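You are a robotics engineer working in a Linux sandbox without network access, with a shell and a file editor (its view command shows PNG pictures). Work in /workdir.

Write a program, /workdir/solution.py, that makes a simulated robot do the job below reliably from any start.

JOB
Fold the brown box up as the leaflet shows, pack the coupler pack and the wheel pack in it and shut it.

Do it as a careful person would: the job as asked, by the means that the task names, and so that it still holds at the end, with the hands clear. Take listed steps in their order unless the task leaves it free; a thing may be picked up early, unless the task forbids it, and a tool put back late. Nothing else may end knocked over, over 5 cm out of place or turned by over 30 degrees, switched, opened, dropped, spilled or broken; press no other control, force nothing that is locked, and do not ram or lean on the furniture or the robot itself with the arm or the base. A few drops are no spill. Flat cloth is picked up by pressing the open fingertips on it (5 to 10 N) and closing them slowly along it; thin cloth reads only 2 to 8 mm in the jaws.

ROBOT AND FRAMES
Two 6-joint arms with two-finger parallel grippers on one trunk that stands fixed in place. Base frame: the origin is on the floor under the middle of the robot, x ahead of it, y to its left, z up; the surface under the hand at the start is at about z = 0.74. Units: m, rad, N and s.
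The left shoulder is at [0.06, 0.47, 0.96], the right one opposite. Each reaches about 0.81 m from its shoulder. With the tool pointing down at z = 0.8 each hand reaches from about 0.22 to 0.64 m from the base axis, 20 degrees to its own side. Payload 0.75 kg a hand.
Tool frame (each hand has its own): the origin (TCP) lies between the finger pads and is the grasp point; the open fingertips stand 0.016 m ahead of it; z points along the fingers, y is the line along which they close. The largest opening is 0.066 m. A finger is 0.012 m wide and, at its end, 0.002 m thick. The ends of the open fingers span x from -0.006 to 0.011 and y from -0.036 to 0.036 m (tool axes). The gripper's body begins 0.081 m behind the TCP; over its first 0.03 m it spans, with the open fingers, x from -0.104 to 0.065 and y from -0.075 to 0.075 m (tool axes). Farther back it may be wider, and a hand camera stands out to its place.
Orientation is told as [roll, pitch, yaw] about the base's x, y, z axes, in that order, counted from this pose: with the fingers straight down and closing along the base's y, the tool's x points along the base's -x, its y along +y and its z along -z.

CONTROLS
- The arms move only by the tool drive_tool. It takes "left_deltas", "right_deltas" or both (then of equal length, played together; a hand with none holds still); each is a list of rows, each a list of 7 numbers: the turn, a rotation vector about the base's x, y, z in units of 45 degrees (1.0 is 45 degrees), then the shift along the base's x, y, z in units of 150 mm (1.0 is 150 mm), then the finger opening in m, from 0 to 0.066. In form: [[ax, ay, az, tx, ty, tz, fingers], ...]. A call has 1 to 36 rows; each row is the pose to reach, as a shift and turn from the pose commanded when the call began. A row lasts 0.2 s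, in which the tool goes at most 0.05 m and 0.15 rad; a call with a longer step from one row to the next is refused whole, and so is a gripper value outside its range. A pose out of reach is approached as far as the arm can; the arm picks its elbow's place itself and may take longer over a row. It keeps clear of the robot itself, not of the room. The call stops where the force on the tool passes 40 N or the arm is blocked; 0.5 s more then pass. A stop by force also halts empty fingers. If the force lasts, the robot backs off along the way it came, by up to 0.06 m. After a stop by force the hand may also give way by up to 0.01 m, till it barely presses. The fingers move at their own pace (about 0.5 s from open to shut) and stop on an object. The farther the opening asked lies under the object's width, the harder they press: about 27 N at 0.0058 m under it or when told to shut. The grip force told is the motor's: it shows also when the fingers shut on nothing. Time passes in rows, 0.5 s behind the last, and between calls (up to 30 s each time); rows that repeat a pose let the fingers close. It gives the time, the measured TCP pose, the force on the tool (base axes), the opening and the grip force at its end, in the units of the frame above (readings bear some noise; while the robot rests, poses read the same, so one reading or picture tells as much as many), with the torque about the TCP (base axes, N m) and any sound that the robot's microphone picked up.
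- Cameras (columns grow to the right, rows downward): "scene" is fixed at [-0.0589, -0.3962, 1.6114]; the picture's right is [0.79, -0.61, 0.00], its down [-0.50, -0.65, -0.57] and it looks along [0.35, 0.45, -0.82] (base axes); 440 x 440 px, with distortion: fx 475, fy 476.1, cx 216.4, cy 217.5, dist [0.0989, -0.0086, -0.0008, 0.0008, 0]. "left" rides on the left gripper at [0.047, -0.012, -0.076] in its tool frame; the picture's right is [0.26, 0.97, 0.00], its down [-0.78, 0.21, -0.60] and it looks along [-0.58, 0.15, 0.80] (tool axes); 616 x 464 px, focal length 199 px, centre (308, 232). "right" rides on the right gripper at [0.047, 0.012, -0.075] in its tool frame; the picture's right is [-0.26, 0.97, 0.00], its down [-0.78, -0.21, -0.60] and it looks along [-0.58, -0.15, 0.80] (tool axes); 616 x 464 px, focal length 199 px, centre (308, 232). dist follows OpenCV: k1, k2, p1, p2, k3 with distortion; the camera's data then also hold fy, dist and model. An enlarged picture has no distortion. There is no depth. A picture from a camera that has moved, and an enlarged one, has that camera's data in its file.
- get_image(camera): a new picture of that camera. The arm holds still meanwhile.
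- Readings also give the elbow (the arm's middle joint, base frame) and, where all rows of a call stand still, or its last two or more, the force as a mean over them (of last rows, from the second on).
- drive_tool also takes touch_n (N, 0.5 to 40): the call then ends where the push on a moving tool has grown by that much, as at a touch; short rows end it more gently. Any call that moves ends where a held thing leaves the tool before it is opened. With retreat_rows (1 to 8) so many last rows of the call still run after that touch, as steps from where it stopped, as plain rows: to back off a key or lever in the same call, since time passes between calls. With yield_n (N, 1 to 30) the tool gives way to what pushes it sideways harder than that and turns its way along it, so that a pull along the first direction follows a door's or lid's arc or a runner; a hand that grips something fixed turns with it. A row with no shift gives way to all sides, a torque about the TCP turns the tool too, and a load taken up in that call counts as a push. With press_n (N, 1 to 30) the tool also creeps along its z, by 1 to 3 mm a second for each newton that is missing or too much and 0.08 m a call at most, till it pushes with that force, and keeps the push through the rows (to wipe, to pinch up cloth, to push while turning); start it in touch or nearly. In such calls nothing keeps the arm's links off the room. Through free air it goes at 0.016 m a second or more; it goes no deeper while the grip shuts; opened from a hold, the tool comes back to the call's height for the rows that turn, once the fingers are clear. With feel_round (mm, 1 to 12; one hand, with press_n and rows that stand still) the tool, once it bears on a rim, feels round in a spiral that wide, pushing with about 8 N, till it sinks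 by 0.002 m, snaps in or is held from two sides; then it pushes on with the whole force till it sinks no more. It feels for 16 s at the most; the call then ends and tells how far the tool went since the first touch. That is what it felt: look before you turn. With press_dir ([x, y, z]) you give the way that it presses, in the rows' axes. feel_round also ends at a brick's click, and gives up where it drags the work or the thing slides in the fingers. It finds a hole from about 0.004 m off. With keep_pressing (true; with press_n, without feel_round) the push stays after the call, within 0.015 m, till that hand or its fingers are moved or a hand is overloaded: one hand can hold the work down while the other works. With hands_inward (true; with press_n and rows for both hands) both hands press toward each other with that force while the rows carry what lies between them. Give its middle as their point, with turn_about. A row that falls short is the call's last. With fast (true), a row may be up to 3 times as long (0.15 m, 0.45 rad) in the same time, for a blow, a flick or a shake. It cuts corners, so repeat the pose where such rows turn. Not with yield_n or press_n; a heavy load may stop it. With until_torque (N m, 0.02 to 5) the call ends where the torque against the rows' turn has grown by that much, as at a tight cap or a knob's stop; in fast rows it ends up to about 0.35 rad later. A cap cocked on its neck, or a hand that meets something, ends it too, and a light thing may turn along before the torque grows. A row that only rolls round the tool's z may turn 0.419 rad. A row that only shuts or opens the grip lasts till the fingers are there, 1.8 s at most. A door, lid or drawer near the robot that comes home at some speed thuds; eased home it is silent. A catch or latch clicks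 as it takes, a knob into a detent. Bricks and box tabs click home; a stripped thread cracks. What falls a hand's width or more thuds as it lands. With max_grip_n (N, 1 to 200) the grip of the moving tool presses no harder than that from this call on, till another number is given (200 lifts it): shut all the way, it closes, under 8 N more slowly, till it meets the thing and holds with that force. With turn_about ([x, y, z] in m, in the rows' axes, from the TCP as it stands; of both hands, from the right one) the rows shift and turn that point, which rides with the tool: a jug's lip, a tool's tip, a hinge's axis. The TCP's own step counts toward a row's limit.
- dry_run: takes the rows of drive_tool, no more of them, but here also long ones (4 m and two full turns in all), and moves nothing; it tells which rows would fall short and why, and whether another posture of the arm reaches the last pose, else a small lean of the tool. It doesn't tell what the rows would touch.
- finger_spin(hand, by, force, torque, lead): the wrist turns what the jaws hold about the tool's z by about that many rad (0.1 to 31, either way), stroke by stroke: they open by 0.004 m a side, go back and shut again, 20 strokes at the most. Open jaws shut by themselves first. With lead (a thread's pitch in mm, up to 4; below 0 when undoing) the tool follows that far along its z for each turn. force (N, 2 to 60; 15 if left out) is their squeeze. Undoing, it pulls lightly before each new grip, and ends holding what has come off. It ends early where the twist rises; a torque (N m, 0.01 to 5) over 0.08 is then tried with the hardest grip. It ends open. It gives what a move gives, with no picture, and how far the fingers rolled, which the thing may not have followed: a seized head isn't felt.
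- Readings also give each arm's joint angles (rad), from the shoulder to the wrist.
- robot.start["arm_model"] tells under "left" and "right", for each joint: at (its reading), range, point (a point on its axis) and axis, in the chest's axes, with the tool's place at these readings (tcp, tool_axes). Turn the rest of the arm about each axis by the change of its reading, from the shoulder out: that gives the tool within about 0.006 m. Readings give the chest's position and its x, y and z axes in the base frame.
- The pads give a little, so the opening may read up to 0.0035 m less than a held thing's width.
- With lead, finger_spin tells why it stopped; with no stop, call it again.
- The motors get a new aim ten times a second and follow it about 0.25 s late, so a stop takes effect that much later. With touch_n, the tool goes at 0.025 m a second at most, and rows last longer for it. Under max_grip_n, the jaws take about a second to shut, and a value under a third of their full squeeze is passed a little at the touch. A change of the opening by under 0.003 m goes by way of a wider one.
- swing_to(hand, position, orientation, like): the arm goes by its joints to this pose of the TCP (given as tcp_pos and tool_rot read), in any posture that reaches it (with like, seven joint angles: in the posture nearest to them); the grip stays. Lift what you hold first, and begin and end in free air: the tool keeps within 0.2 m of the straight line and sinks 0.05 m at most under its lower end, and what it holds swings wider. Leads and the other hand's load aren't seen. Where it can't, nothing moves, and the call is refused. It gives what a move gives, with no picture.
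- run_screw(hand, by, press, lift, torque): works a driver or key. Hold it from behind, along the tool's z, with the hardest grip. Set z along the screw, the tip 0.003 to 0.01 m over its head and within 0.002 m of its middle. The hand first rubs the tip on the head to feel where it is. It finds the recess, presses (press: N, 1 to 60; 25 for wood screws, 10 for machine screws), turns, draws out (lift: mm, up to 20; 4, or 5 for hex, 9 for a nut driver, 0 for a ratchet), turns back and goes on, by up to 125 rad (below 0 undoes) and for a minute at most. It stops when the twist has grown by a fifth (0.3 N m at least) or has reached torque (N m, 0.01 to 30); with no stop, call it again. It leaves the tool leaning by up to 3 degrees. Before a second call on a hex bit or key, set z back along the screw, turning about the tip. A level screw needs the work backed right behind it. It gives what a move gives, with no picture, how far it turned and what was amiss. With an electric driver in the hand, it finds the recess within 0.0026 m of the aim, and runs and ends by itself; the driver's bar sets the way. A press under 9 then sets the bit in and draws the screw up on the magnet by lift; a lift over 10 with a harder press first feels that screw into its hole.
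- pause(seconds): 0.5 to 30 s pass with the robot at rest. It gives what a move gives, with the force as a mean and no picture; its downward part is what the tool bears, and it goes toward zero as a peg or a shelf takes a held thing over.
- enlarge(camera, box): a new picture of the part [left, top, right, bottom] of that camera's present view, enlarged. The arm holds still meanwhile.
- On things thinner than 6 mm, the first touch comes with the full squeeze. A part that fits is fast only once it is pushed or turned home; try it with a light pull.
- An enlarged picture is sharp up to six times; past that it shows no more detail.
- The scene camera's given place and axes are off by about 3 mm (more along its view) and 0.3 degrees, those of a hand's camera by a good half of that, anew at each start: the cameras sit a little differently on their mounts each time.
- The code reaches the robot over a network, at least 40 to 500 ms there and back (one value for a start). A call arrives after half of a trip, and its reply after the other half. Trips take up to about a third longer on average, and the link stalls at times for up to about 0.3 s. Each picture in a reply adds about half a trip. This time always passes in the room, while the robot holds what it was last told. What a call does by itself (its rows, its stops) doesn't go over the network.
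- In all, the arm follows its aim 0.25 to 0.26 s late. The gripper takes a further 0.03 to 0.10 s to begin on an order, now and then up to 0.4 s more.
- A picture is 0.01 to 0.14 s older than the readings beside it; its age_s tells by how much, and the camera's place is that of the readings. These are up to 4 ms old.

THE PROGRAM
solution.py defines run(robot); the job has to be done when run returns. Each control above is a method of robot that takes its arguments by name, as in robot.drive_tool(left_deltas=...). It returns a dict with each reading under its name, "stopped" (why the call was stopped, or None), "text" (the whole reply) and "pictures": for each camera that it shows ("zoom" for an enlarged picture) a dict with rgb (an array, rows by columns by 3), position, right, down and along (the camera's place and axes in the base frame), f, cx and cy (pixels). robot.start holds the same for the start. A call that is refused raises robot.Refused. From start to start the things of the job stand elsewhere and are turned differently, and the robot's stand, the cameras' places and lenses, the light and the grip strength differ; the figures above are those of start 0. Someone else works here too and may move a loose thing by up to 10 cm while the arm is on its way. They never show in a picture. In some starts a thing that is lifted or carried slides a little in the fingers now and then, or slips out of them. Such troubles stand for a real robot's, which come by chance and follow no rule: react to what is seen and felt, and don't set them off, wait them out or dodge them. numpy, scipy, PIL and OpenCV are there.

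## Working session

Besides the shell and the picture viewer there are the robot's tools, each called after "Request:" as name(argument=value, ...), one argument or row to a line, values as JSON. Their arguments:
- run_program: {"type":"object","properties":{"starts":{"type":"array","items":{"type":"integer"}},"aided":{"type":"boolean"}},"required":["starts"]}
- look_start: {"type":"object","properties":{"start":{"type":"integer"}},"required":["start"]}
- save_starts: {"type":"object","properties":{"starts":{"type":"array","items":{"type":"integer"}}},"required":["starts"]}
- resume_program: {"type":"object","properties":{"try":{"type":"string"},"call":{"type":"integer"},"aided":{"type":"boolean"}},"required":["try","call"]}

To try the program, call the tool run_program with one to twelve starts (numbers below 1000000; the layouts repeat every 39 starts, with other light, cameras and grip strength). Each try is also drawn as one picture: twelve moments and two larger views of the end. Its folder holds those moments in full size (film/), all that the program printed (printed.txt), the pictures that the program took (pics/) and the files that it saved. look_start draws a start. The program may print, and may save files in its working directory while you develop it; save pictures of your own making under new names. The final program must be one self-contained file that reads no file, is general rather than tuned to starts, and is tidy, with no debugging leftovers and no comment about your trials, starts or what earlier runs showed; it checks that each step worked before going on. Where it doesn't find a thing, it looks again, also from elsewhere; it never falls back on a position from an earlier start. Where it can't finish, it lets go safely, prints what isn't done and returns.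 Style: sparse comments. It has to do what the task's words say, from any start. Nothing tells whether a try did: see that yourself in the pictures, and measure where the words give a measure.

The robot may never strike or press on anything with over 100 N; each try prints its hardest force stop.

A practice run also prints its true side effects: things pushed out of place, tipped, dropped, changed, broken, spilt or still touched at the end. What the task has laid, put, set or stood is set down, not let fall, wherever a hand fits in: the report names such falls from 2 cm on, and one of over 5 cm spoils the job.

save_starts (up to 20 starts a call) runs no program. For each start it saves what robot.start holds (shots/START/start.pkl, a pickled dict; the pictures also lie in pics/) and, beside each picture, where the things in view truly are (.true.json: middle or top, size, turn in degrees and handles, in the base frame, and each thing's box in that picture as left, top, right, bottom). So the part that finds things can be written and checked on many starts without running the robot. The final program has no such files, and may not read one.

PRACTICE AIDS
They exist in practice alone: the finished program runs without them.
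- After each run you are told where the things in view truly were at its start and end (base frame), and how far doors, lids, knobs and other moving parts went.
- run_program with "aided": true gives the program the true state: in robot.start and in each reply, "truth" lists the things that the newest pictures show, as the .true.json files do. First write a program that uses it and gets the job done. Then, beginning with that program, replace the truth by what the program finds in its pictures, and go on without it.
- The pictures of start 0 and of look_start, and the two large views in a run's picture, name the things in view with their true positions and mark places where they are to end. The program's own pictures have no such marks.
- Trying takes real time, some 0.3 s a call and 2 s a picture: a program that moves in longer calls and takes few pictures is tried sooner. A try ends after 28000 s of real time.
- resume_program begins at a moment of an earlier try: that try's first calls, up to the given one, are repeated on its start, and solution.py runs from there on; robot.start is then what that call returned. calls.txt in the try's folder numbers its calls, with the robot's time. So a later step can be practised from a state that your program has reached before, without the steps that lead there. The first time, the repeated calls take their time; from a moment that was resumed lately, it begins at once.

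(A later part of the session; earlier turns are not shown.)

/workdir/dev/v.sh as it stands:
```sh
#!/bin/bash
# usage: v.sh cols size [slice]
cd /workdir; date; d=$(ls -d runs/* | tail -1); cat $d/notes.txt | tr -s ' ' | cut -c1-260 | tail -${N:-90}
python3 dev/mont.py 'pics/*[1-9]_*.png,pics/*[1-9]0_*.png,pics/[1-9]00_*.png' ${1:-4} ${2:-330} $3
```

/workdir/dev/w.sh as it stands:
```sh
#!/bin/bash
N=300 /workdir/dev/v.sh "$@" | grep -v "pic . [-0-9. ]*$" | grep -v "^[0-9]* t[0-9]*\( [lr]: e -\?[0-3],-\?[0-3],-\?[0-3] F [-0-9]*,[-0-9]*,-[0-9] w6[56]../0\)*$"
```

Request:
run_program(
  starts=[2,3,12,15,16,17,31],
  aided=true,
)

```text
start 2: the program ran to its end; ended at 19 s after 22 calls; force stops 0; side effects: none; picture: runs/045_start2/film.png
truly, at the start (base frame, m): brown box middle [0.434, 0.014, 0.741], turned -174.0 degrees; coupler pack middle [0.411, 0.297, 0.748], turned 124.0 degrees; brown box inside top [0.434, 0.013, 0.743], turned -174.0 degrees; wheel pack middle [0.331, -0.339, 0.748], turned 115.0 degrees; brown box right lid wing middle [0.341, -0.183, 0.741], turned to 0.0 degrees (shut 90.0, open 0.0); brown box lid middle [0.452, -0.169, 0.741], turned to -0.0 degrees (shut 90.0, open 0.0); brown box right back ear middle [0.322, -0.091, 0.741], turned to 0.0 degrees (shut 90.0, open 0.0); brown box back wall middle [0.443, -0.08, 0.741], turned to -0.0 degrees (shut 90.0, open 0.0); brown box lid flap middle [0.46, -0.254, 0.741], turned to 0.0 degrees (shut 90.0, open 0.0); brown box right side middle [0.312, 0.003, 0.741], turned to 0.0 degrees (shut 90.0, open 0.0); brown box left lid wing middle [0.563, -0.161, 0.741], turned to 0.0 degrees (shut 90.0, open 0.0); brown box right front ear middle [0.303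, 0.097, 0.741], turned to -0.0 degrees (shut 90.0, open 0.0); brown box left back ear middle [0.565, -0.068, 0.741], turned to 0.0 degrees (shut 90.0, open 0.0); brown box wall top middle [0.422, 0.138, 0.741], turned to -0.0 degrees (shut 90.0, open 0.0); brown box front wall middle [0.425, 0.109, 0.741], turned to -0.0 degrees (shut 90.0, open 0.0); brown box inner wall middle [0.419, 0.166, 0.741], turned to -0.0 degrees (shut 90.0, open 0.0)
truly, at the end (base frame, m): brown box middle [0.434, 0.014, 0.741], turned -174.0 degrees; coupler pack middle [0.411, 0.297, 0.748], turned 124.0 degrees; brown box inside top [0.434, 0.013, 0.743], turned -174.0 degrees; wheel pack middle [0.331, -0.339, 0.748], turned 115.0 degrees; brown box inner wall middle [0.419, 0.166, 0.741], turned to -0.0 degrees (shut 90.0, open 0.0); brown box right lid wing middle [0.341, -0.183, 0.741], turned to 0.0 degrees (shut 90.0, open 0.0); brown box lid flap middle [0.46, -0.254, 0.741], turned to 0.0 degrees (shut 90.0, open 0.0); brown box wall top middle [0.422, 0.138, 0.741], turned to -0.0 degrees (shut 90.0, open 0.0); brown box front wall middle [0.425, 0.109, 0.741], turned to -0.0 degrees (shut 90.0, open 0.0); brown box lid middle [0.452, -0.169, 0.741], turned to -0.0 degrees (shut 90.0, open 0.0); brown box right back ear middle [0.322, -0.091, 0.741], turned to 0.0 degrees (shut 90.0, open 0.0); brown box back wall middle [0.443, -0.08, 0.741], turned to -0.0 degrees (shut 90.0, open 0.0); brown box left lid wing middle [0.563, -0.161, 0.741], turned to 0.0 degrees (shut 90.0, open 0.0); brown box left side middle [0.556, 0.026, 0.741], turned to 0.0 degrees (shut 90.0, open 0.0); brown box right side middle [0.312, 0.003, 0.741], turned to 0.0 degrees (shut 90.0, open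 0.0); blue lead middle [0.551, -0.582, 0.743]
truly, parts that move: brown box right lid wing turns from 90 (shut) to 0 (open) degrees: 0 at the start, 0 to 0 on the way, 0 at the end; brown box lid turns from 90 (shut) to 0 (open) degrees: -0 at the start, -0 to -0 on the way, -0 at the end; brown box right back ear turns from 90 (shut) to 0 (open) degrees: 0 at the start, 0 to 0 on the way, 0 at the end; brown box back wall turns from 90 (shut) to 0 (open) degrees: -0 at the start, -0 to -0 on the way, -0 at the end; brown box lid flap turns from 90 (shut) to 0 (open) degrees: 0 at the start, 0 to 0 on the way, 0 at the end; brown box right side turns from 90 (shut) to 0 (open) degrees: 0 at the start, 0 to 0 on the way, 0 at the end; brown box left lid wing turns from 90 (shut) to 0 (open) degrees: 0 at the start, 0 to 0 on the way, 0 at the end; brown box right front ear turns from 90 (shut) to 0 (open) degrees: -0 at the start, -0 to -0 on the way, -0 at the end

start 3: the program ran to its end; ended at 19 s after 22 calls; force stops 0; side effects: none; picture: runs/045_start3/film.png
truly, at the start (base frame, m): brown box middle [0.355, -0.056, 0.741], turned -13.0 degrees; coupler pack middle [0.373, 0.331, 0.748], turned -142.0 degrees; brown box inside top [0.355, -0.055, 0.743], turned -13.0 degrees; wheel pack middle [0.402, -0.366, 0.748], turned 102.0 degrees; brown box lid middle [0.396, 0.123, 0.741], turned to -0.0 degrees (shut 90.0, open 0.0); brown box lid flap middle [0.415, 0.206, 0.741], turned to 0.0 degrees (shut 90.0, open 0.0); brown box left lid wing middle [0.288, 0.151, 0.741], turned to 0.0 degrees (shut 90.0, open 0.0); brown box back wall middle [0.376, 0.036, 0.741], turned to -0.0 degrees (shut 90.0, open 0.0); brown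 box right lid wing middle [0.505, 0.101, 0.741], turned to 0.0 degrees (shut 90.0, open 0.0); brown box left back ear middle [0.257, 0.063, 0.741], turned to 0.0 degrees (shut 90.0, open 0.0); brown box right back ear middle [0.495, 0.008, 0.741], turned to 0.0 degrees (shut 90.0, open 0.0); brown box front wall middle [0.334, -0.149, 0.741], turned to -0.0 degrees (shut 90.0, open 0.0); brown box wall top middle [0.328, -0.177, 0.741], turned to -0.0 degrees (shut 90.0, open 0.0); brown box inner wall middle [0.321, -0.205, 0.741], turned to -0.0 degrees (shut 90.0, open 0.0); brown box left side middle [0.236, -0.029, 0.741], turned to 0.0 degrees (shut 90.0, open 0.0); brown box left front ear middle [0.215, -0.122, 0.741], turned to -0.0 degrees (shut 90.0, open 0.0)
truly, at the end (base frame, m): brown box middle [0.355, -0.056, 0.741], turned -13.0 degrees; coupler pack middle [0.373, 0.331, 0.748], turned -142.0 degrees; brown box inside top [0.355, -0.055, 0.743], turned -13.0 degrees; wheel pack middle [0.402, -0.366, 0.748], turned 102.0 degrees; brown box lid flap middle [0.415, 0.206, 0.741], turned to 0.0 degrees (shut 90.0, open 0.0); brown box inner wall middle [0.321, -0.205, 0.741], turned to -0.0 degrees (shut 90.0, open 0.0); brown box right front ear middle [0.453, -0.176, 0.741], turned to -0.0 degrees (shut 90.0, open 0.0); brown box left lid wing middle [0.288, 0.151, 0.741], turned to 0.0 degrees (shut 90.0, open 0.0); brown box wall top middle [0.328, -0.177, 0.741], turned to -0.0 degrees (shut 90.0, open 0.0); brown box lid middle [0.396, 0.123, 0.741], turned to -0.0 degrees (shut 90.0, open 0.0); blue lead middle [0.551, -0.532, 0.743]; brown box front wall middle [0.334, -0.149, 0.741], turned to -0.0 degrees (shut 90.0, open 0.0); brown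 box right lid wing middle [0.505, 0.101, 0.741], turned to 0.0 degrees (shut 90.0, open 0.0); brown box right side middle [0.474, -0.084, 0.741], turned to 0.0 degrees (shut 90.0, open 0.0); brown box left back ear middle [0.257, 0.063, 0.741], turned to 0.0 degrees (shut 90.0, open 0.0); brown box back wall middle [0.376, 0.036, 0.741], turned to -0.0 degrees (shut 90.0, open 0.0)
truly, parts that move: brown box lid turns from 90 (shut) to 0 (open) degrees: -0 at the start, -0 to -0 on the way, -0 at the end; brown box lid flap turns from 90 (shut) to 0 (open) degrees: 0 at the start, 0 to 0 on the way, 0 at the end; brown box left lid wing turns from 90 (shut) to 0 (open) degrees: 0 at the start, 0 to 0 on the way, 0 at the end; brown box back wall turns from 90 (shut) to 0 (open) degrees: -0 at the start, -0 to -0 on the way, -0 at the end; brown box right lid wing turns from 90 (shut) to 0 (open) degrees: 0 at the start, 0 to 0 on the way, 0 at the end; brown box left back ear turns from 90 (shut) to 0 (open) degrees: 0 at the start, 0 to 0 on the way, 0 at the end; brown box right back ear turns from 90 (shut) to 0 (open) degrees: 0 at the start, 0 to 0 on the way, 0 at the end; brown box front wall turns from 90 (shut) to 0 (open) degrees: -0 at the start, -0 to -0 on the way, -0 at the end

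start 12: the program ran to its end; ended at 21 s after 22 calls; force stops 0; side effects: none; picture: runs/045_start12/film.png
truly, at the start (base frame, m): brown box middle [0.408, -0.061, 0.741], turned 22.0 degrees; coupler pack middle [0.326, 0.358, 0.748], turned -68.0 degrees; brown box inside top [0.407, -0.059, 0.743], turned 22.0 degrees; wheel pack middle [0.346, -0.269, 0.748], turned -46.0 degrees; brown box left front ear middle [0.33, -0.194, 0.741], turned to -0.0 degrees (shut 90.0, open 0.0); brown box wall top middle [0.454, -0.175, 0.741], turned to -0.0 degrees (shut 90.0, open 0.0); brown box front wall middle [0.443, -0.149, 0.741], turned to -0.0 degrees (shut 90.0, open 0.0); brown box inner wall middle [0.465, -0.202, 0.741], turned to -0.0 degrees (shut 90.0, open 0.0); brown box left side middle [0.295, -0.106, 0.741], turned to 0.0 degrees (shut 90.0, open 0.0); brown box left lid wing middle [0.235, 0.072, 0.741], turned to 0.0 degrees (shut 90.0, open 0.0); brown box lid middle [0.339, 0.11, 0.741], turned to -0.0 degrees (shut 90.0, open 0.0); brown box left back ear middle [0.26, -0.019, 0.741], turned to 0.0 degrees (shut 90.0, open 0.0); brown box back wall middle [0.373, 0.027, 0.741], turned to -0.0 degrees (shut 90.0, open 0.0); brown box lid flap middle [0.308, 0.189, 0.741], turned to 0.0 degrees (shut 90.0, open 0.0); brown box right front ear middle [0.557, -0.103, 0.741], turned to -0.0 degrees (shut 90.0, open 0.0); brown box right lid wing middle [0.441, 0.155, 0.741], turned to 0.0 degrees (shut 90.0, open 0.0)
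truly, at the end (base frame, m): brown box middle [0.408, -0.061, 0.741], turned 22.0 degrees; coupler pack middle [0.326, 0.358, 0.748], turned -68.0 degrees; brown box inside top [0.407, -0.059, 0.743], turned 22.0 degrees; wheel pack middle [0.346, -0.269, 0.748], turned -46.0 degrees; brown box left front ear middle [0.33, -0.194, 0.741], turned to -0.0 degrees (shut 90.0, open 0.0); brown box inner wall middle [0.465, -0.202, 0.741], turned to -0.0 degrees (shut 90.0, open 0.0); brown box wall top middle [0.454, -0.175, 0.741], turned to -0.0 degrees (shut 90.0, open 0.0); brown box front wall middle [0.443, -0.149, 0.741], turned to -0.0 degrees (shut 90.0, open 0.0); brown box lid flap middle [0.308, 0.189, 0.741], turned to 0.0 degrees (shut 90.0, open 0.0); brown box left side middle [0.295, -0.106, 0.741], turned to 0.0 degrees (shut 90.0, open 0.0); brown box right lid wing middle [0.441, 0.155, 0.741], turned to 0.0 degrees (shut 90.0, open 0.0); brown box lid middle [0.339, 0.11, 0.741], turned to -0.0 degrees (shut 90.0, open 0.0); brown box left back ear middle [0.26, -0.019, 0.741], turned to 0.0 degrees (shut 90.0, open 0.0); brown box right front ear middle [0.557, -0.103, 0.741], turned to -0.0 degrees (shut 90.0, open 0.0); brown box left lid wing middle [0.235, 0.072, 0.741], turned to 0.0 degrees (shut 90.0, open 0.0); brown box back wall middle [0.373, 0.027, 0.741], turned to -0.0 degrees (shut 90.0, open 0.0)
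truly, parts that move: brown box left front ear turns from 90 (shut) to 0 (open) degrees: -0 at the start, -0 to -0 on the way, -0 at the end; brown box wall top turns from 90 (shut) to 0 (open) degrees: -0 at the start, -0 to -0 on the way, -0 at the end; brown box front wall turns from 90 (shut) to 0 (open) degrees: -0 at the start, -0 to -0 on the way, -0 at the end; brown box inner wall turns from 90 (shut) to 0 (open) degrees: -0 at the start, -0 to -0 on the way, -0 at the end; brown box left side turns from 90 (shut) to 0 (open) degrees: 0 at the start, 0 to 0 on the way, 0 at the end; brown box left lid wing turns from 90 (shut) to 0 (open) degrees: 0 at the start, 0 to 0 on the way, 0 at the end; brown box lid turns from 90 (shut) to 0 (open) degrees: -0 at the start, -0 to -0 on the way, -0 at the end; brown box left back ear turns from 90 (shut) to 0 (open) degrees: 0 at the start, 0 to 0 on the way, 0 at the end

start 15: the program ran to its end; ended at 21 s after 22 calls; force stops 0; side effects: none; picture: runs/045_start15/film.png
truly, at the start (base frame, m): brown box middle [0.291, -0.063, 0.741], turned -18.0 degrees; coupler pack middle [0.324, 0.294, 0.748], turned -49.0 degrees; brown box inside top [0.291, -0.062, 0.743], turned -18.0 degrees; wheel pack middle [0.422, -0.434, 0.748], turned 94.0 degrees; brown box back wall middle [0.32, 0.027, 0.741], turned to -0.0 degrees (shut 90.0, open 0.0); brown box lid middle [0.348, 0.112, 0.741], turned to -0.0 degrees (shut 90.0, open 0.0); brown box right lid wing middle [0.455, 0.08, 0.741], turned to 0.0 degrees (shut 90.0, open 0.0); brown box right back ear middle [0.436, -0.012, 0.741], turned to 0.0 degrees (shut 90.0, open 0.0); brown box lid flap middle [0.375, 0.193, 0.741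], turned to 0.0 degrees (shut 90.0, open 0.0); brown box left lid wing middle [0.244, 0.149, 0.741], turned to 0.0 degrees (shut 90.0, open 0.0); brown box left back ear middle [0.204, 0.064, 0.741], turned to 0.0 degrees (shut 90.0, open 0.0); box leaflet middle [0.607, 0.051, 0.873], turned -88.0 degrees; brown box right side middle [0.407, -0.101, 0.741], turned to 0.0 degrees (shut 90.0, open 0.0); blue lead middle [0.501, -0.532, 0.743]; brown box left side middle [0.175, -0.025, 0.741], turned to -0.0 degrees (shut 90.0, open 0.0); brown box right front ear middle [0.377, -0.191, 0.741], turned to -0.0 degrees (shut 90.0, open 0.0)
truly, at the end (base frame, m): brown box middle [0.291, -0.063, 0.741], turned -18.0 degrees; coupler pack middle [0.324, 0.294, 0.748], turned -49.0 degrees; brown box inside top [0.291, -0.062, 0.743], turned -18.0 degrees; wheel pack middle [0.422, -0.434, 0.748], turned 94.0 degrees; brown box lid flap middle [0.375, 0.193, 0.741], turned to 0.0 degrees (shut 90.0, open 0.0); blue lead middle [0.501, -0.532, 0.743]; brown box left lid wing middle [0.244, 0.149, 0.741], turned to 0.0 degrees (shut 90.0, open 0.0); brown box lid middle [0.348, 0.112, 0.741], turned to -0.0 degrees (shut 90.0, open 0.0); blue plug middle [0.626, -0.505, 0.747], turned -90.0 degrees; purple lead middle [0.501, -0.638, 0.743]; blue plug middle [0.626, -0.559, 0.747], turned -90.0 degrees; brown box right front ear middle [0.377, -0.191, 0.741], turned to -0.0 degrees (shut 90.0, open 0.0); brown box right lid wing middle [0.455, 0.08, 0.741], turned to 0.0 degrees (shut 90.0, open 0.0); brown box left back ear middle [0.204, 0.064, 0.741], turned to 0.0 degrees (shut 90.0, open 0.0); brown box back wall middle [0.32, 0.027, 0.741], turned to -0.0 degrees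 (shut 90.0, open 0.0); brown box inner wall middle [0.244, -0.208, 0.741], turned to -0.0 degrees (shut 90.0, open 0.0)
truly, parts that move: brown box back wall turns from 90 (shut) to 0 (open) degrees: -0 at the start, -0 to -0 on the way, -0 at the end; brown box lid turns from 90 (shut) to 0 (open) degrees: -0 at the start, -0 to -0 on the way, -0 at the end; brown box right lid wing turns from 90 (shut) to 0 (open) degrees: 0 at the start, 0 to 0 on the way, 0 at the end; brown box right back ear turns from 90 (shut) to 0 (open) degrees: 0 at the start, 0 to 0 on the way, 0 at the end; brown box lid flap turns from 90 (shut) to 0 (open) degrees: 0 at the start, 0 to 0 on the way, 0 at the end; brown box left lid wing turns from 90 (shut) to 0 (open) degrees: 0 at the start, 0 to 0 on the way, 0 at the end; brown box left back ear turns from 90 (shut) to 0 (open) degrees: 0 at the start, 0 to 0 on the way, 0 at the end; brown box right side turns from 90 (shut) to 0 (open) degrees: 0 at the start, 0 to 0 on the way, 0 at the end

start 16: the program ran to its end; ended at 32 s after 22 calls; force stops 0; side effects: none; picture: runs/045_start16/film.png
truly, at the start (base frame, m): brown box middle [0.446, -0.029, 0.741], turned 1.0 degrees; coupler pack middle [0.525, 0.347, 0.748], turned 39.0 degrees; brown box inside top [0.446, -0.028, 0.743], turned 1.0 degrees; wheel pack middle [0.381, -0.305, 0.748], turned 77.0 degrees; brown box left front ear middle [0.325, -0.127, 0.741], turned to -0.0 degrees (shut 90.0, open 0.0); brown box left lid wing middle [0.331, 0.156, 0.741], turned to 0.0 degrees (shut 90.0, open 0.0); brown box left back ear middle [0.322, 0.063, 0.741], turned to 0.0 degrees (shut 90.0, open 0.0); brown box left side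 middle [0.323, -0.032, 0.741], turned to 0.0 degrees (shut 90.0, open 0.0); brown box front wall middle [0.447, -0.124, 0.741], turned to -0.0 degrees (shut 90.0, open 0.0); brown box lid middle [0.442, 0.155, 0.741], turned to -0.0 degrees (shut 90.0, open 0.0); brown box wall top middle [0.448, -0.153, 0.741], turned to -0.0 degrees (shut 90.0, open 0.0); brown box back wall middle [0.444, 0.065, 0.741], turned to -0.0 degrees (shut 90.0, open 0.0); brown box inner wall middle [0.448, -0.181, 0.741], turned to -0.0 degrees (shut 90.0, open 0.0); brown box lid flap middle [0.441, 0.24, 0.741], turned to 0.0 degrees (shut 90.0, open 0.0); brown box right lid wing middle [0.553, 0.16, 0.741], turned to 0.0 degrees (shut 90.0, open 0.0); brown box right front ear middle [0.569, -0.122, 0.741], turned to -0.0 degrees (shut 90.0, open 0.0)
truly, at the end (base frame, m): brown box middle [0.446, -0.029, 0.741], turned 1.0 degrees; coupler pack middle [0.525, 0.347, 0.748], turned 39.0 degrees; brown box inside top [0.446, -0.028, 0.743], turned 1.0 degrees; wheel pack middle [0.381, -0.305, 0.748], turned 77.0 degrees; brown box inner wall middle [0.448, -0.181, 0.741], turned to -0.0 degrees (shut 90.0, open 0.0); brown box lid flap middle [0.441, 0.24, 0.741], turned to 0.0 degrees (shut 90.0, open 0.0); brown box wall top middle [0.448, -0.153, 0.741], turned to -0.0 degrees (shut 90.0, open 0.0); brown box left front ear middle [0.325, -0.127, 0.741], turned to -0.0 degrees (shut 90.0, open 0.0); brown box right lid wing middle [0.553, 0.16, 0.741], turned to 0.0 degrees (shut 90.0, open 0.0); brown box front wall middle [0.447, -0.124, 0.741], turned to -0.0 degrees (shut 90.0, open 0.0); brown box lid middle [0.442, 0.155, 0.741], turned to -0.0 degrees (shut 90.0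, open 0.0); brown box right front ear middle [0.569, -0.122, 0.741], turned to -0.0 degrees (shut 90.0, open 0.0); brown box left side middle [0.323, -0.032, 0.741], turned to 0.0 degrees (shut 90.0, open 0.0); brown box right back ear middle [0.566, 0.067, 0.741], turned to 0.0 degrees (shut 90.0, open 0.0); brown box back wall middle [0.444, 0.065, 0.741], turned to -0.0 degrees (shut 90.0, open 0.0); brown box right side middle [0.568, -0.027, 0.741], turned to 0.0 degrees (shut 90.0, open 0.0)
truly, parts that move: brown box left front ear turns from 90 (shut) to 0 (open) degrees: -0 at the start, -0 to -0 on the way, -0 at the end; brown box left lid wing turns from 90 (shut) to 0 (open) degrees: 0 at the start, 0 to 0 on the way, 0 at the end; brown box left back ear turns from 90 (shut) to 0 (open) degrees: 0 at the start, 0 to 0 on the way, 0 at the end; brown box left side turns from 90 (shut) to 0 (open) degrees: 0 at the start, 0 to 0 on the way, 0 at the end; brown box front wall turns from 90 (shut) to 0 (open) degrees: -0 at the start, -0 to -0 on the way, -0 at the end; brown box lid turns from 90 (shut) to 0 (open) degrees: -0 at the start, -0 to -0 on the way, -0 at the end; brown box wall top turns from 90 (shut) to 0 (open) degrees: -0 at the start, -0 to -0 on the way, -0 at the end; brown box back wall turns from 90 (shut) to 0 (open) degrees: -0 at the start, -0 to -0 on the way, -0 at the end

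start 17: the program ran to its end; ended at 22 s after 22 calls; force stops 0; side effects: none; picture: runs/045_start17/film.png
truly, at the start (base frame, m): brown box middle [0.392, -0.106, 0.741], turned 37.0 degrees; coupler pack middle [0.541, 0.415, 0.748], turned 36.0 degrees; brown box inside top [0.391, -0.105, 0.743], turned 37.0 degrees; wheel pack middle [0.417, -0.464, 0.748], turned 12.0 degrees; brown box right lid wing middle [0.368, 0.11, 0.741], turned to 0.0 degrees (shut 90.0, open 0.0); brown box lid middle [0.281, 0.041, 0.741], turned to -0.0 degrees (shut 90.0, open 0.0); brown box lid flap middle [0.23, 0.109, 0.741], turned to 0.0 degrees (shut 90.0, open 0.0); brown box right back ear middle [0.433, 0.043, 0.741], turned to 0.0 degrees (shut 90.0, open 0.0); brown box back wall middle [0.335, -0.031, 0.741], turned to -0.0 degrees (shut 90.0, open 0.0); brown box left front ear middle [0.352, -0.256, 0.741], turned to -0.0 degrees (shut 90.0, open 0.0); brown box left side middle [0.294, -0.18, 0.741], turned to 0.0 degrees (shut 90.0, open 0.0); brown box front wall middle [0.449, -0.182, 0.741], turned to -0.0 degrees (shut 90.0, open 0.0); brown box wall top middle [0.466, -0.205, 0.741], turned to -0.0 degrees (shut 90.0, open 0.0); brown box left lid wing middle [0.19, -0.024, 0.741], turned to 0.0 degrees (shut 90.0, open 0.0); brown box inner wall middle [0.484, -0.228, 0.741], turned to -0.0 degrees (shut 90.0, open 0.0); brown box right side middle [0.489, -0.033, 0.741], turned to -0.0 degrees (shut 90.0, open 0.0)
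truly, at the end (base frame, m): brown box middle [0.392, -0.106, 0.741], turned 37.0 degrees; coupler pack middle [0.541, 0.415, 0.748], turned 36.0 degrees; wheel pack middle [0.417, -0.464, 0.748], turned 12.0 degrees; blue lead middle [0.601, -0.582, 0.743]; brown box left front ear middle [0.352, -0.256, 0.741], turned to -0.0 degrees (shut 90.0, open 0.0); brown box inner wall middle [0.484, -0.228, 0.741], turned to -0.0 degrees (shut 90.0, open 0.0); brown box wall top middle [0.466, -0.205, 0.741], turned to -0.0 degrees (shut 90.0, open 0.0); purple lead middle [0.601, -0.688, 0.743]; brown box front wall middle [0.449, -0.182, 0.741], turned to -0.0 degrees (shut 90.0, open 0.0); brown box left side middle [0.294, -0.18, 0.741], turned to 0.0 degrees (shut 90.0, open 0.0); blue plug middle [0.726, -0.555, 0.747], turned -90.0 degrees; blue plug middle [0.726, -0.609, 0.747], turned -90.0 degrees; brown box right lid wing middle [0.368, 0.11, 0.741], turned to 0.0 degrees (shut 90.0, open 0.0); purple plug middle [0.726, -0.661, 0.747], turned -90.0 degrees; green lead middle [0.601, -0.794, 0.743]; brown box right back ear middle [0.433, 0.043, 0.741], turned to 0.0 degrees (shut 90.0, open 0.0)
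truly, parts that move: brown box right lid wing turns from 90 (shut) to 0 (open) degrees: 0 at the start, 0 to 0 on the way, 0 at the end; brown box lid turns from 90 (shut) to 0 (open) degrees: -0 at the start, -0 to -0 on the way, -0 at the end; brown box lid flap turns from 90 (shut) to 0 (open) degrees: 0 at the start, 0 to 0 on the way, 0 at the end; brown box right back ear turns from 90 (shut) to 0 (open) degrees: 0 at the start, 0 to 0 on the way, 0 at the end; brown box back wall turns from 90 (shut) to 0 (open) degrees: -0 at the start, -0 to -0 on the way, -0 at the end; brown box left front ear turns from 90 (shut) to 0 (open) degrees: -0 at the start, -0 to -0 on the way, -0 at the end; brown box left side turns from 90 (shut) to 0 (open) degrees: 0 at the start, 0 to 0 on the way, 0 at the end; brown box front wall turns from 90 (shut) to 0 (open) degrees: -0 at the start, -0 to -0 on the way, -0 at the end

start 31: the program ran to its end; ended at 21 s after 22 calls; force stops 0; side effects: none; picture: runs/045_start31/film.png
truly, at the start (base frame, m): brown box middle [0.416, -0.182, 0.741], turned -15.0 degrees; coupler pack middle [0.339, 0.307, 0.748], turned -158.0 degrees; brown box inside top [0.416, -0.18, 0.743], turned -15.0 degrees; wheel pack middle [0.291, -0.415, 0.748], turned 173.0 degrees; brown box left lid wing middle [0.356, 0.028, 0.741], turned to 0.0 degrees (shut 90.0, open 0.0); brown box left back ear middle [0.322, -0.06, 0.741], turned to 0.0 degrees (shut 90.0, open 0.0); brown box inner wall middle [0.377, -0.329, 0.741], turned to -0.0 degrees (shut 90.0, open 0.0); brown box lid middle [0.462, -0.004, 0.741], turned to -0.0 degrees (shut 90.0, open 0.0); brown box wall top middle [0.384, -0.301, 0.741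], turned to -0.0 degrees (shut 90.0, open 0.0); brown box back wall middle [0.44, -0.09, 0.741], turned to -0.0 degrees (shut 90.0, open 0.0); brown box front wall middle [0.391, -0.273, 0.741], turned to -0.0 degrees (shut 90.0, open 0.0); brown box lid flap middle [0.484, 0.079, 0.741], turned to 0.0 degrees (shut 90.0, open 0.0); brown box left side middle [0.297, -0.151, 0.741], turned to 0.0 degrees (shut 90.0, open 0.0); brown box right front ear middle [0.509, -0.305, 0.741], turned to -0.0 degrees (shut 90.0, open 0.0); brown box left front ear middle [0.273, -0.243, 0.741], turned to -0.0 degrees (shut 90.0, open 0.0); brown box right lid wing middle [0.571, -0.029, 0.741], turned to 0.0 degrees (shut 90.0, open 0.0)
truly, at the end (base frame, m): brown box middle [0.416, -0.182, 0.741], turned -15.0 degrees; coupler pack middle [0.339, 0.307, 0.748], turned -158.0 degrees; wheel pack middle [0.291, -0.415, 0.748], turned 173.0 degrees; brown box inner wall middle [0.377, -0.329, 0.741], turned to -0.0 degrees (shut 90.0, open 0.0); brown box wall top middle [0.384, -0.301, 0.741], turned to -0.0 degrees (shut 90.0, open 0.0); brown box left front ear middle [0.273, -0.243, 0.741], turned to -0.0 degrees (shut 90.0, open 0.0); brown box front wall middle [0.391, -0.273, 0.741], turned to -0.0 degrees (shut 90.0, open 0.0); brown box right front ear middle [0.509, -0.305, 0.741], turned to -0.0 degrees (shut 90.0, open 0.0); brown box left side middle [0.297, -0.151, 0.741], turned to 0.0 degrees (shut 90.0, open 0.0); brown box lid flap middle [0.484, 0.079, 0.741], turned to 0.0 degrees (shut 90.0, open 0.0); brown box left lid wing middle [0.356, 0.028, 0.741], turned to 0.0 degrees (shut 90.0, open 0.0); blue lead middle [0.551, -0.582, 0.743]; brown box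 right side middle [0.534, -0.213, 0.741], turned to 0.0 degrees (shut 90.0, open 0.0); brown box lid middle [0.462, -0.004, 0.741], turned to -0.0 degrees (shut 90.0, open 0.0); brown box left back ear middle [0.322, -0.06, 0.741], turned to 0.0 degrees (shut 90.0, open 0.0); brown box back wall middle [0.44, -0.09, 0.741], turned to -0.0 degrees (shut 90.0, open 0.0)
truly, parts that move: brown box left lid wing turns from 90 (shut) to 0 (open) degrees: 0 at the start, 0 to 0 on the way, 0 at the end; brown box left back ear turns from 90 (shut) to 0 (open) degrees: 0 at the start, 0 to 0 on the way, 0 at the end; brown box inner wall turns from 90 (shut) to 0 (open) degrees: -0 at the start, -0 to -0 on the way, -0 at the end; brown box lid turns from 90 (shut) to 0 (open) degrees: -0 at the start, -0 to -0 on the way, -0 at the end; brown box wall top turns from 90 (shut) to 0 (open) degrees: -0 at the start, -0 to -0 on the way, -0 at the end; brown box back wall turns from 90 (shut) to 0 (open) degrees: -0 at the start, -0 to -0 on the way, -0 at the end; brown box front wall turns from 90 (shut) to 0 (open) degrees: -0 at the start, -0 to -0 on the way, -0 at the end; brown box lid flap turns from 90 (shut) to 0 (open) degrees: 0 at the start, 0 to 0 on the way, 0 at the end
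```

```bash
cd /workdir; ls -ld --time-style=full-iso runs/04[5-9]* runs/05* 2>/dev/null | awk '{print $7,$9}'; ls -l --time-style=full-iso runs/04[5-9]*/pics/000_scene.png runs/04[5-9]*/log.pkl | awk '{print $7,$9}' | sort | cut -c1-8,19-; dev/w.sh 5 280 | tail -12
```

```text
03:05:19.166687547 runs/045_start12
03:05:40.298688438 runs/045_start15
03:05:29.014687962 runs/045_start16
03:05:45.950688677 runs/045_start17
03:05:21.070687627 runs/045_start2
03:05:19.822687575 runs/045_start3
03:05:46.406688696 runs/045_start31
00:00:00 runs/045_start12/pics/000_scene.png
00:00:00 runs/045_start15/pics/000_scene.png
00:00:00 runs/045_start16/pics/000_scene.png
00:00:00 runs/045_start17/pics/000_scene.png
00:00:00 runs/045_start2/pics/000_scene.png
00:00:00 runs/045_start3/pics/000_scene.png
00:00:00 runs/045_start31/pics/000_scene.png
03:05:13 runs/045_start12/log.pkl
03:05:13 runs/045_start3/log.pkl
03:05:14 runs/045_start2/log.pkl
03:05:22 runs/045_start16/log.pkl
03:05:34 runs/045_start15/log.pkl
03:05:39 runs/045_start17/log.pkl
03:05:41 runs/045_start31/log.pkl
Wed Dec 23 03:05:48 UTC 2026
416 -182 -14.8 
1 t2 l: e -0,-0,-4 F 9,-11,3 w66.0/0 r: e 1,-1,-0 F -7,-6,-3 w66.0/0
4 t6 l: e 0,0,-5 F 8,-8,0 w66.0/0 r: e 0,-0,-1 F 8,6,2 w66.0/0
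7 t9 l: e 1,-0,-5 F -7,9,-1 w66.0/0 r: e 1,-1,-1 F -6,-7,-1 w66.0/0
10 t12 l: e 1,-1,-4 F 4,-10,-1 w66.0/0 r: e -0,1,-1 F 6,8,-0 w66.0/0
13 t16 l: e 3,-2,-2 F -6,5,0 w66.0/0 r: e 1,1,-1 F -7,-5,1 w66.0/0
16 t18 l: e 0,-1,-5 F 6,-5,-3 w66.0/0 r: e -0,1,-1 F 7,5,-4 w66.0/0
19 t21 l: e -2,-0,-7 F 6,-4,-3 w66.0/0 r: e -0,4,-2 F 7,2,-4 w66.0/0
15
```

View /workdir/dev/a.png

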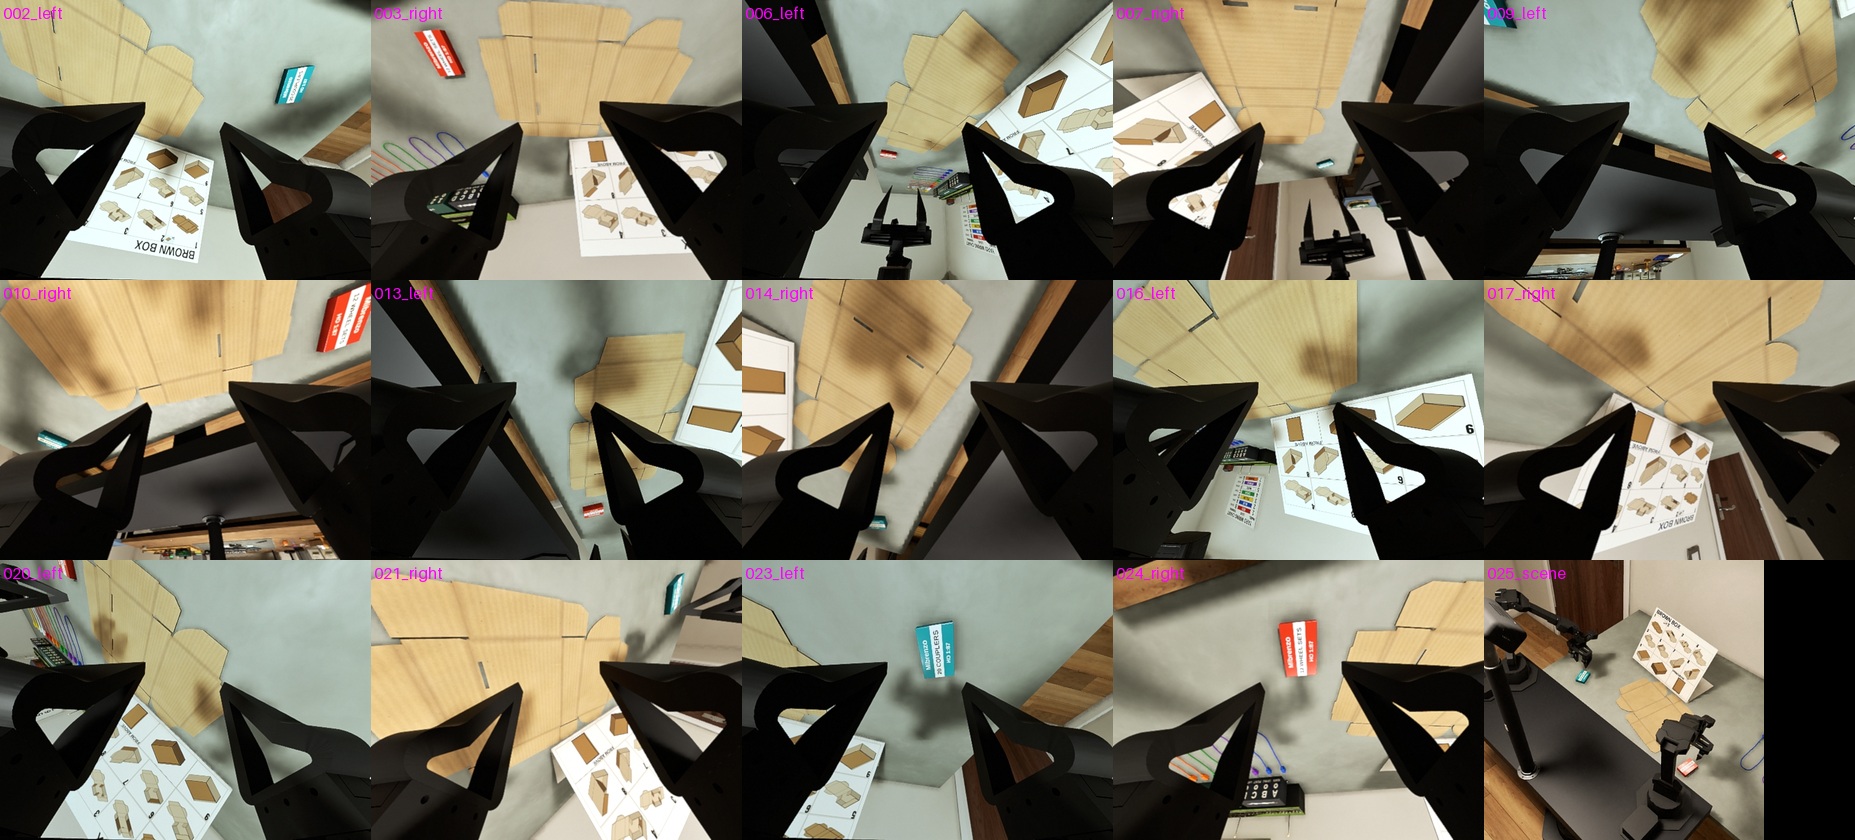

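```bash
cd /workdir; ls dev; wc -l dev/*.py; cat dev/arm.py
```

```text
a.png
arm.py
b.png
bak1
box.py
build.py
cal.pkl
cal.py
cal2.py
cal3.py
dbg.py
eye.py
fing.py
geo.py
job.py
kin.py
lg.py
lib0.py
main.py
mock.py
mont.py
old
ov.py
ov0.png
ov12.png
ov24.png
ov36.png
top.py
v.sh
w.sh
x0.py
  223 dev/arm.py
  146 dev/box.py
   12 dev/build.py
   63 dev/cal.py
   32 dev/cal2.py
   35 dev/cal3.py
  101 dev/dbg.py
  209 dev/eye.py
   21 dev/fing.py
   30 dev/geo.py
  323 dev/job.py
   46 dev/kin.py
   22 dev/lg.py
   82 dev/lib0.py
   13 dev/main.py
   57 dev/mock.py
   17 dev/mont.py
   14 dev/ov.py
   25 dev/top.py
   31 dev/x0.py
 1502 total
import cv2
import numpy as np
from scipy.spatial.transform import Rotation

SIDES = ('left', 'right')
SIGN = {'left': 1.0, 'right': -1.0}
X, Y, Z = np.eye(3)
DOWN = np.diag([-1.0, 1.0, -1.0])
MM = 1e-3
OPEN = 0.066
rad, deg, norm = np.radians, np.degrees, np.linalg.norm

AXES = (Z, Y, Y, Z, Y, Z)
LINKS = np.array([[0, 0, 0], [0.0595, 0, 0.3], [0, 0, 0.2], [0, 0, 0.1], [0, 0, 0.1048], [0, 0, 0.095]])
UPPER, FORE, HAND, KINK = np.hypot(0.0595, 0.3), 0.3, 0.1998, np.arctan2(0.0595, 0.3)
LOW = np.array([-3.0, -1.75, 0.3, -3.0, -1.78, -3.0])
HIGH = np.array([3.0, 1.2, 2.95, 3.0, 2.15, 3.0])
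TIP = np.array([0.004, 0, 0.016])
SAG = np.array([0, 3.95, 2.5, 5.0, 10.0, 0]) * 1e-3
STICK = np.array([3.0, 7.0, 4.0, 4.5, 4.5, 3.0]) * 1e-3
STICK_LOAD = np.array([0, 1.9, 1.6, 0, 3.5, 0]) * 1e-3
SOFT = np.array([6.0, 3.8, 4.4, 25.0, 25.0, 25.0]) * 1e-3

OFFSET, FLEX, SHIFT, SQUINT = slice(0, 6), slice(6, 12), slice(12, 15), slice(15, 18)
NOMINAL = np.eye(18)[8] * 0.004
SPREAD = np.array([15, 15, 15, 30, 25, 20, 1, 1, 2, 6, 5, 1, 5, 5, 2, 3, 3, 3]) * 1e-3


class Trouble(Exception):
    pass


def turn(axis, a):
    x, y, z = axis
    K = np.array([[0, -z, y], [z, 0, -x], [-y, x, 0]])
    return np.eye(3) + np.sin(a) * K + (1 - np.cos(a)) * K @ K


def exp(v):
    a = norm(v)
    return turn(np.asarray(v) / a, a) if a > 1e-12 else np.eye(3)


def log(R):
    return Rotation.from_matrix(R).as_rotvec()


def wrap(a):
    return (a + np.pi) % (2 * np.pi) - np.pi


def aim(heading, lean, roll=0.0):
    """Tool axes for fingers leaning from straight down toward a heading; degrees."""
    return turn(Z, rad(heading)) @ turn(Y, rad(-lean)) @ turn(Z, rad(roll)) @ DOWN


def shoulder(side):
    return np.array([0.06, 0.47 * SIGN[side], 0.96])


def chain(side, q):
    p, R, points, axes = shoulder(side), np.eye(3), [], []
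    for axis, a, link in zip(AXES, q, LINKS):
        points.append(p)
        axes.append(R @ axis)
        R = R @ turn(axis, a)
        p = p + R @ link
    return p, R, np.array(points), np.array(axes)


def gravity(side, q):
    _, R, P, A = chain(side, q)
    mass = np.array([0, 0.8, 0.32, 0.41, 0.12, 0.65])
    at = np.array([P[0], (P[1] + 2 * P[2]) / 3, (P[2] + P[3]) / 2, (P[3] + P[4]) / 2, (P[4] + P[5]) / 2, P[5] - 0.01 * R[:, 0]])
    lever = np.cumsum((mass[:, None] * at)[::-1], 0)[::-1] - np.cumsum(mass[::-1])[::-1, None] * P
    return 9.81 * (A[:, 1] * lever[:, 0] - A[:, 0] * lever[:, 1])


def postures(side, p, R):
    w = p - HAND * R[:, 2] - shoulder(side)
    c = (w @ w - UPPER ** 2 - FORE ** 2) / (2 * UPPER * FORE)
    if abs(c) > 1:
        return []
    bend = np.arccos(c)
    waist = np.arctan2(w[1], w[0])
    lift = np.arctan2(np.hypot(w[0], w[1]), w[2]) - np.arctan2(FORE * np.sin(bend), UPPER + FORE * c)
    M = (turn(Z, waist) @ turn(Y, lift + bend)).T @ R
    a, b, c = np.arctan2(M[1, 2], M[0, 2]), np.arccos(np.clip(M[2, 2], -1, 1)), np.arctan2(M[2, 1], -M[2, 0])
    both = [np.array([waist, lift - KINK, bend + KINK, *w]) for w in ((a, b, c), (wrap(a + np.pi), -b, wrap(c + np.pi)))]
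    return [q for q in both if np.all(q > LOW) and np.all(q < HIGH)]


class Arm:
    """One arm: its calibration, what it was last told, and the rows queued for it."""

    def __init__(self, side, reply):
        self.side = side
        self.model, self.mount = NOMINAL, np.zeros(3)
        self.read(reply)
        self.sent = chain(side, self.q - SAG * gravity(side, self.q))[:2]
        self.goal, self.way = self.q, np.zeros(6)
        self.grip, self.force = float(np.clip(self.width, 0, OPEN)), np.zeros(3)
        self.rows = []

    def read(self, reply):
        m = -SIGN[self.side]
        self.q = np.delete(reply[self.side + '_joint angles'], 2) * [m, 1, 1, m, 1, m]
        self.width = reply[self.side + '_width']
        self.felt = np.array(reply[self.side + '_wrist_force'])

    def unread(self, q):
        return self.model[OFFSET] + self.model[FLEX] * gravity(self.side, q)

    def pose(self, q=None):
        """True place of the point between the fingertips, and the tool's axes."""
        q = self.q if q is None else q
        p, R = chain(self.side, q + self.unread(q))[:2]
        return p + self.model[SHIFT] + R @ TIP, R

    def trim(self, share=0.5):
        """After a free move: what is left over shows how far the command is from where it was thought."""
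        (p, R), (p0, R0) = chain(self.side, self.q)[:2], chain(self.side, self.goal)[:2]
        self.sent = self.sent[0] + share * (p - p0), exp(share * log(R @ R0.T)) @ self.sent[1]

    def options(self, p, R):
        return [q - self.unread(q) for q in postures(self.side, p - R @ TIP - self.model[SHIFT], R)]

    def solve(self, p, R, bend=0):
        found = [q for q in self.options(p, R) if q[4] * bend >= 0]
        if not found:
            raise Trouble(f'the {self.side} hand cannot reach {np.round(p, 3)}')
        return min(found, key=lambda q: norm(q - self.goal))

    def add(self, q):
        self.rows.append((q, self.grip, self.force))
        self.goal = q

    def hold(self, n=1, grip=None, force=None):
        self.grip = self.grip if grip is None else grip
        self.force = self.force if force is None else np.array(force, float)
        for _ in range(n):
            self.add(self.goal)
        return self

    def line(self, p, R=None, step=0.02, grip=None, force=None):
        self.hold(0, grip, force)
        p0, R0 = self.pose(self.goal)
        spin = np.zeros(3) if R is None else log(R @ R0.T)
        n = int(max(norm(p - p0) / step, norm(spin) / 0.12)) + 1
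        for t in np.arange(1, n + 1) / n:
            self.add(self.solve(p0 + (p - p0) * t, exp(spin * t) @ R0))
        return self

    def shift(self, by, **how):
        return self.line(self.pose(self.goal)[0] + by, **how)

    def swing(self, p, R, bend=0, grip=None):
        self.hold(0, grip, (0, 0, 0))
        q0, q1 = self.goal, self.solve(np.array(p, float), R, bend)
        n = int(np.max(abs(q1 - q0) / [0.07, 0.07, 0.09, 0.2, 0.12, 0.25])) + 1
        for t in np.arange(1, n + 1) / n:
            self.add(q0 + (q1 - q0) * t)
        return self

    def orders(self, last):
        """Poses to command for the queued rows, led by the joints' sag and friction."""
        out = []
        for q, grip, force in self.rows:
            self.way = np.clip(self.way + (q - last) / 0.002, -1, 1)
            last = q
            g = gravity(self.side, q)
            p, R, P, A = chain(self.side, q)
            push = SOFT * (np.cross(A, p + R @ TIP - P) @ force)
            out.append((*chain(self.side, q - SAG * g + self.way * (STICK + STICK_LOAD * abs(g)) + push)[:2], grip))
        self.rows = []
        return out


class Rig:
    def __init__(self, robot):
        self.robot = robot
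        self.arms = self.left, self.right = [Arm(s, robot.start) for s in SIDES]
        self.heard = ''

    def call(self, name, **args):
        reply = getattr(self.robot, name)(**args)
        if 'left_tcp_pos' in reply:
            for arm in self.arms:
                arm.read(reply)
        return reply

    def sync(self):
        n = max(len(arm.rows) for arm in self.arms)
        for arm in self.arms:
            arm.hold(n - len(arm.rows))

    def go(self, **how):
        """Play the queued rows of both arms; False if the robot stopped them."""
        busy = [arm for arm in self.arms if arm.rows]
        if len(busy) == 2:
            self.sync()
        last, rows = [arm.sent for arm in busy], []
        for row in zip(*[arm.orders(getattr(arm, 'was', arm.q)) for arm in busy]):
            moves = [(p - p0, log(R @ R0.T)) for (p, R, _), (p0, R0) in zip(row, last)]
            n = int(max(max(norm(d) / 0.049, norm(w) / 0.148) for d, w in moves)) + 1
            for t in np.arange(1, n + 1) / n:
                rows.append([(p0 + d * t, exp(w * t) @ R0, r[2]) for (d, w), (p0, R0), r in zip(moves, last, row)])
            last = [r[:2] for r in row]
        self.heard = ''
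        for k in range(0, len(rows), 36):
            args = dict(how)
            for arm, part in zip(busy, zip(*rows[k:k + 36])):
                p0, R0 = arm.sent
                args[arm.side + '_deltas'] = [np.r_[log(R @ R0.T) / rad(45), (p - p0) / 0.15, grip].tolist() for p, R, grip in part]
                arm.sent, arm.was = part[-1][:2], arm.goal
            reply = self.call('drive_tool', **args)
            self.heard += reply['text']
            if reply['stopped'] or 'out of reach' in reply['text']:
                for arm in busy:
                    arm.sent = chain(arm.side, arm.q)[:2]
                    arm.goal = arm.was = arm.q
                return False
        return True
```

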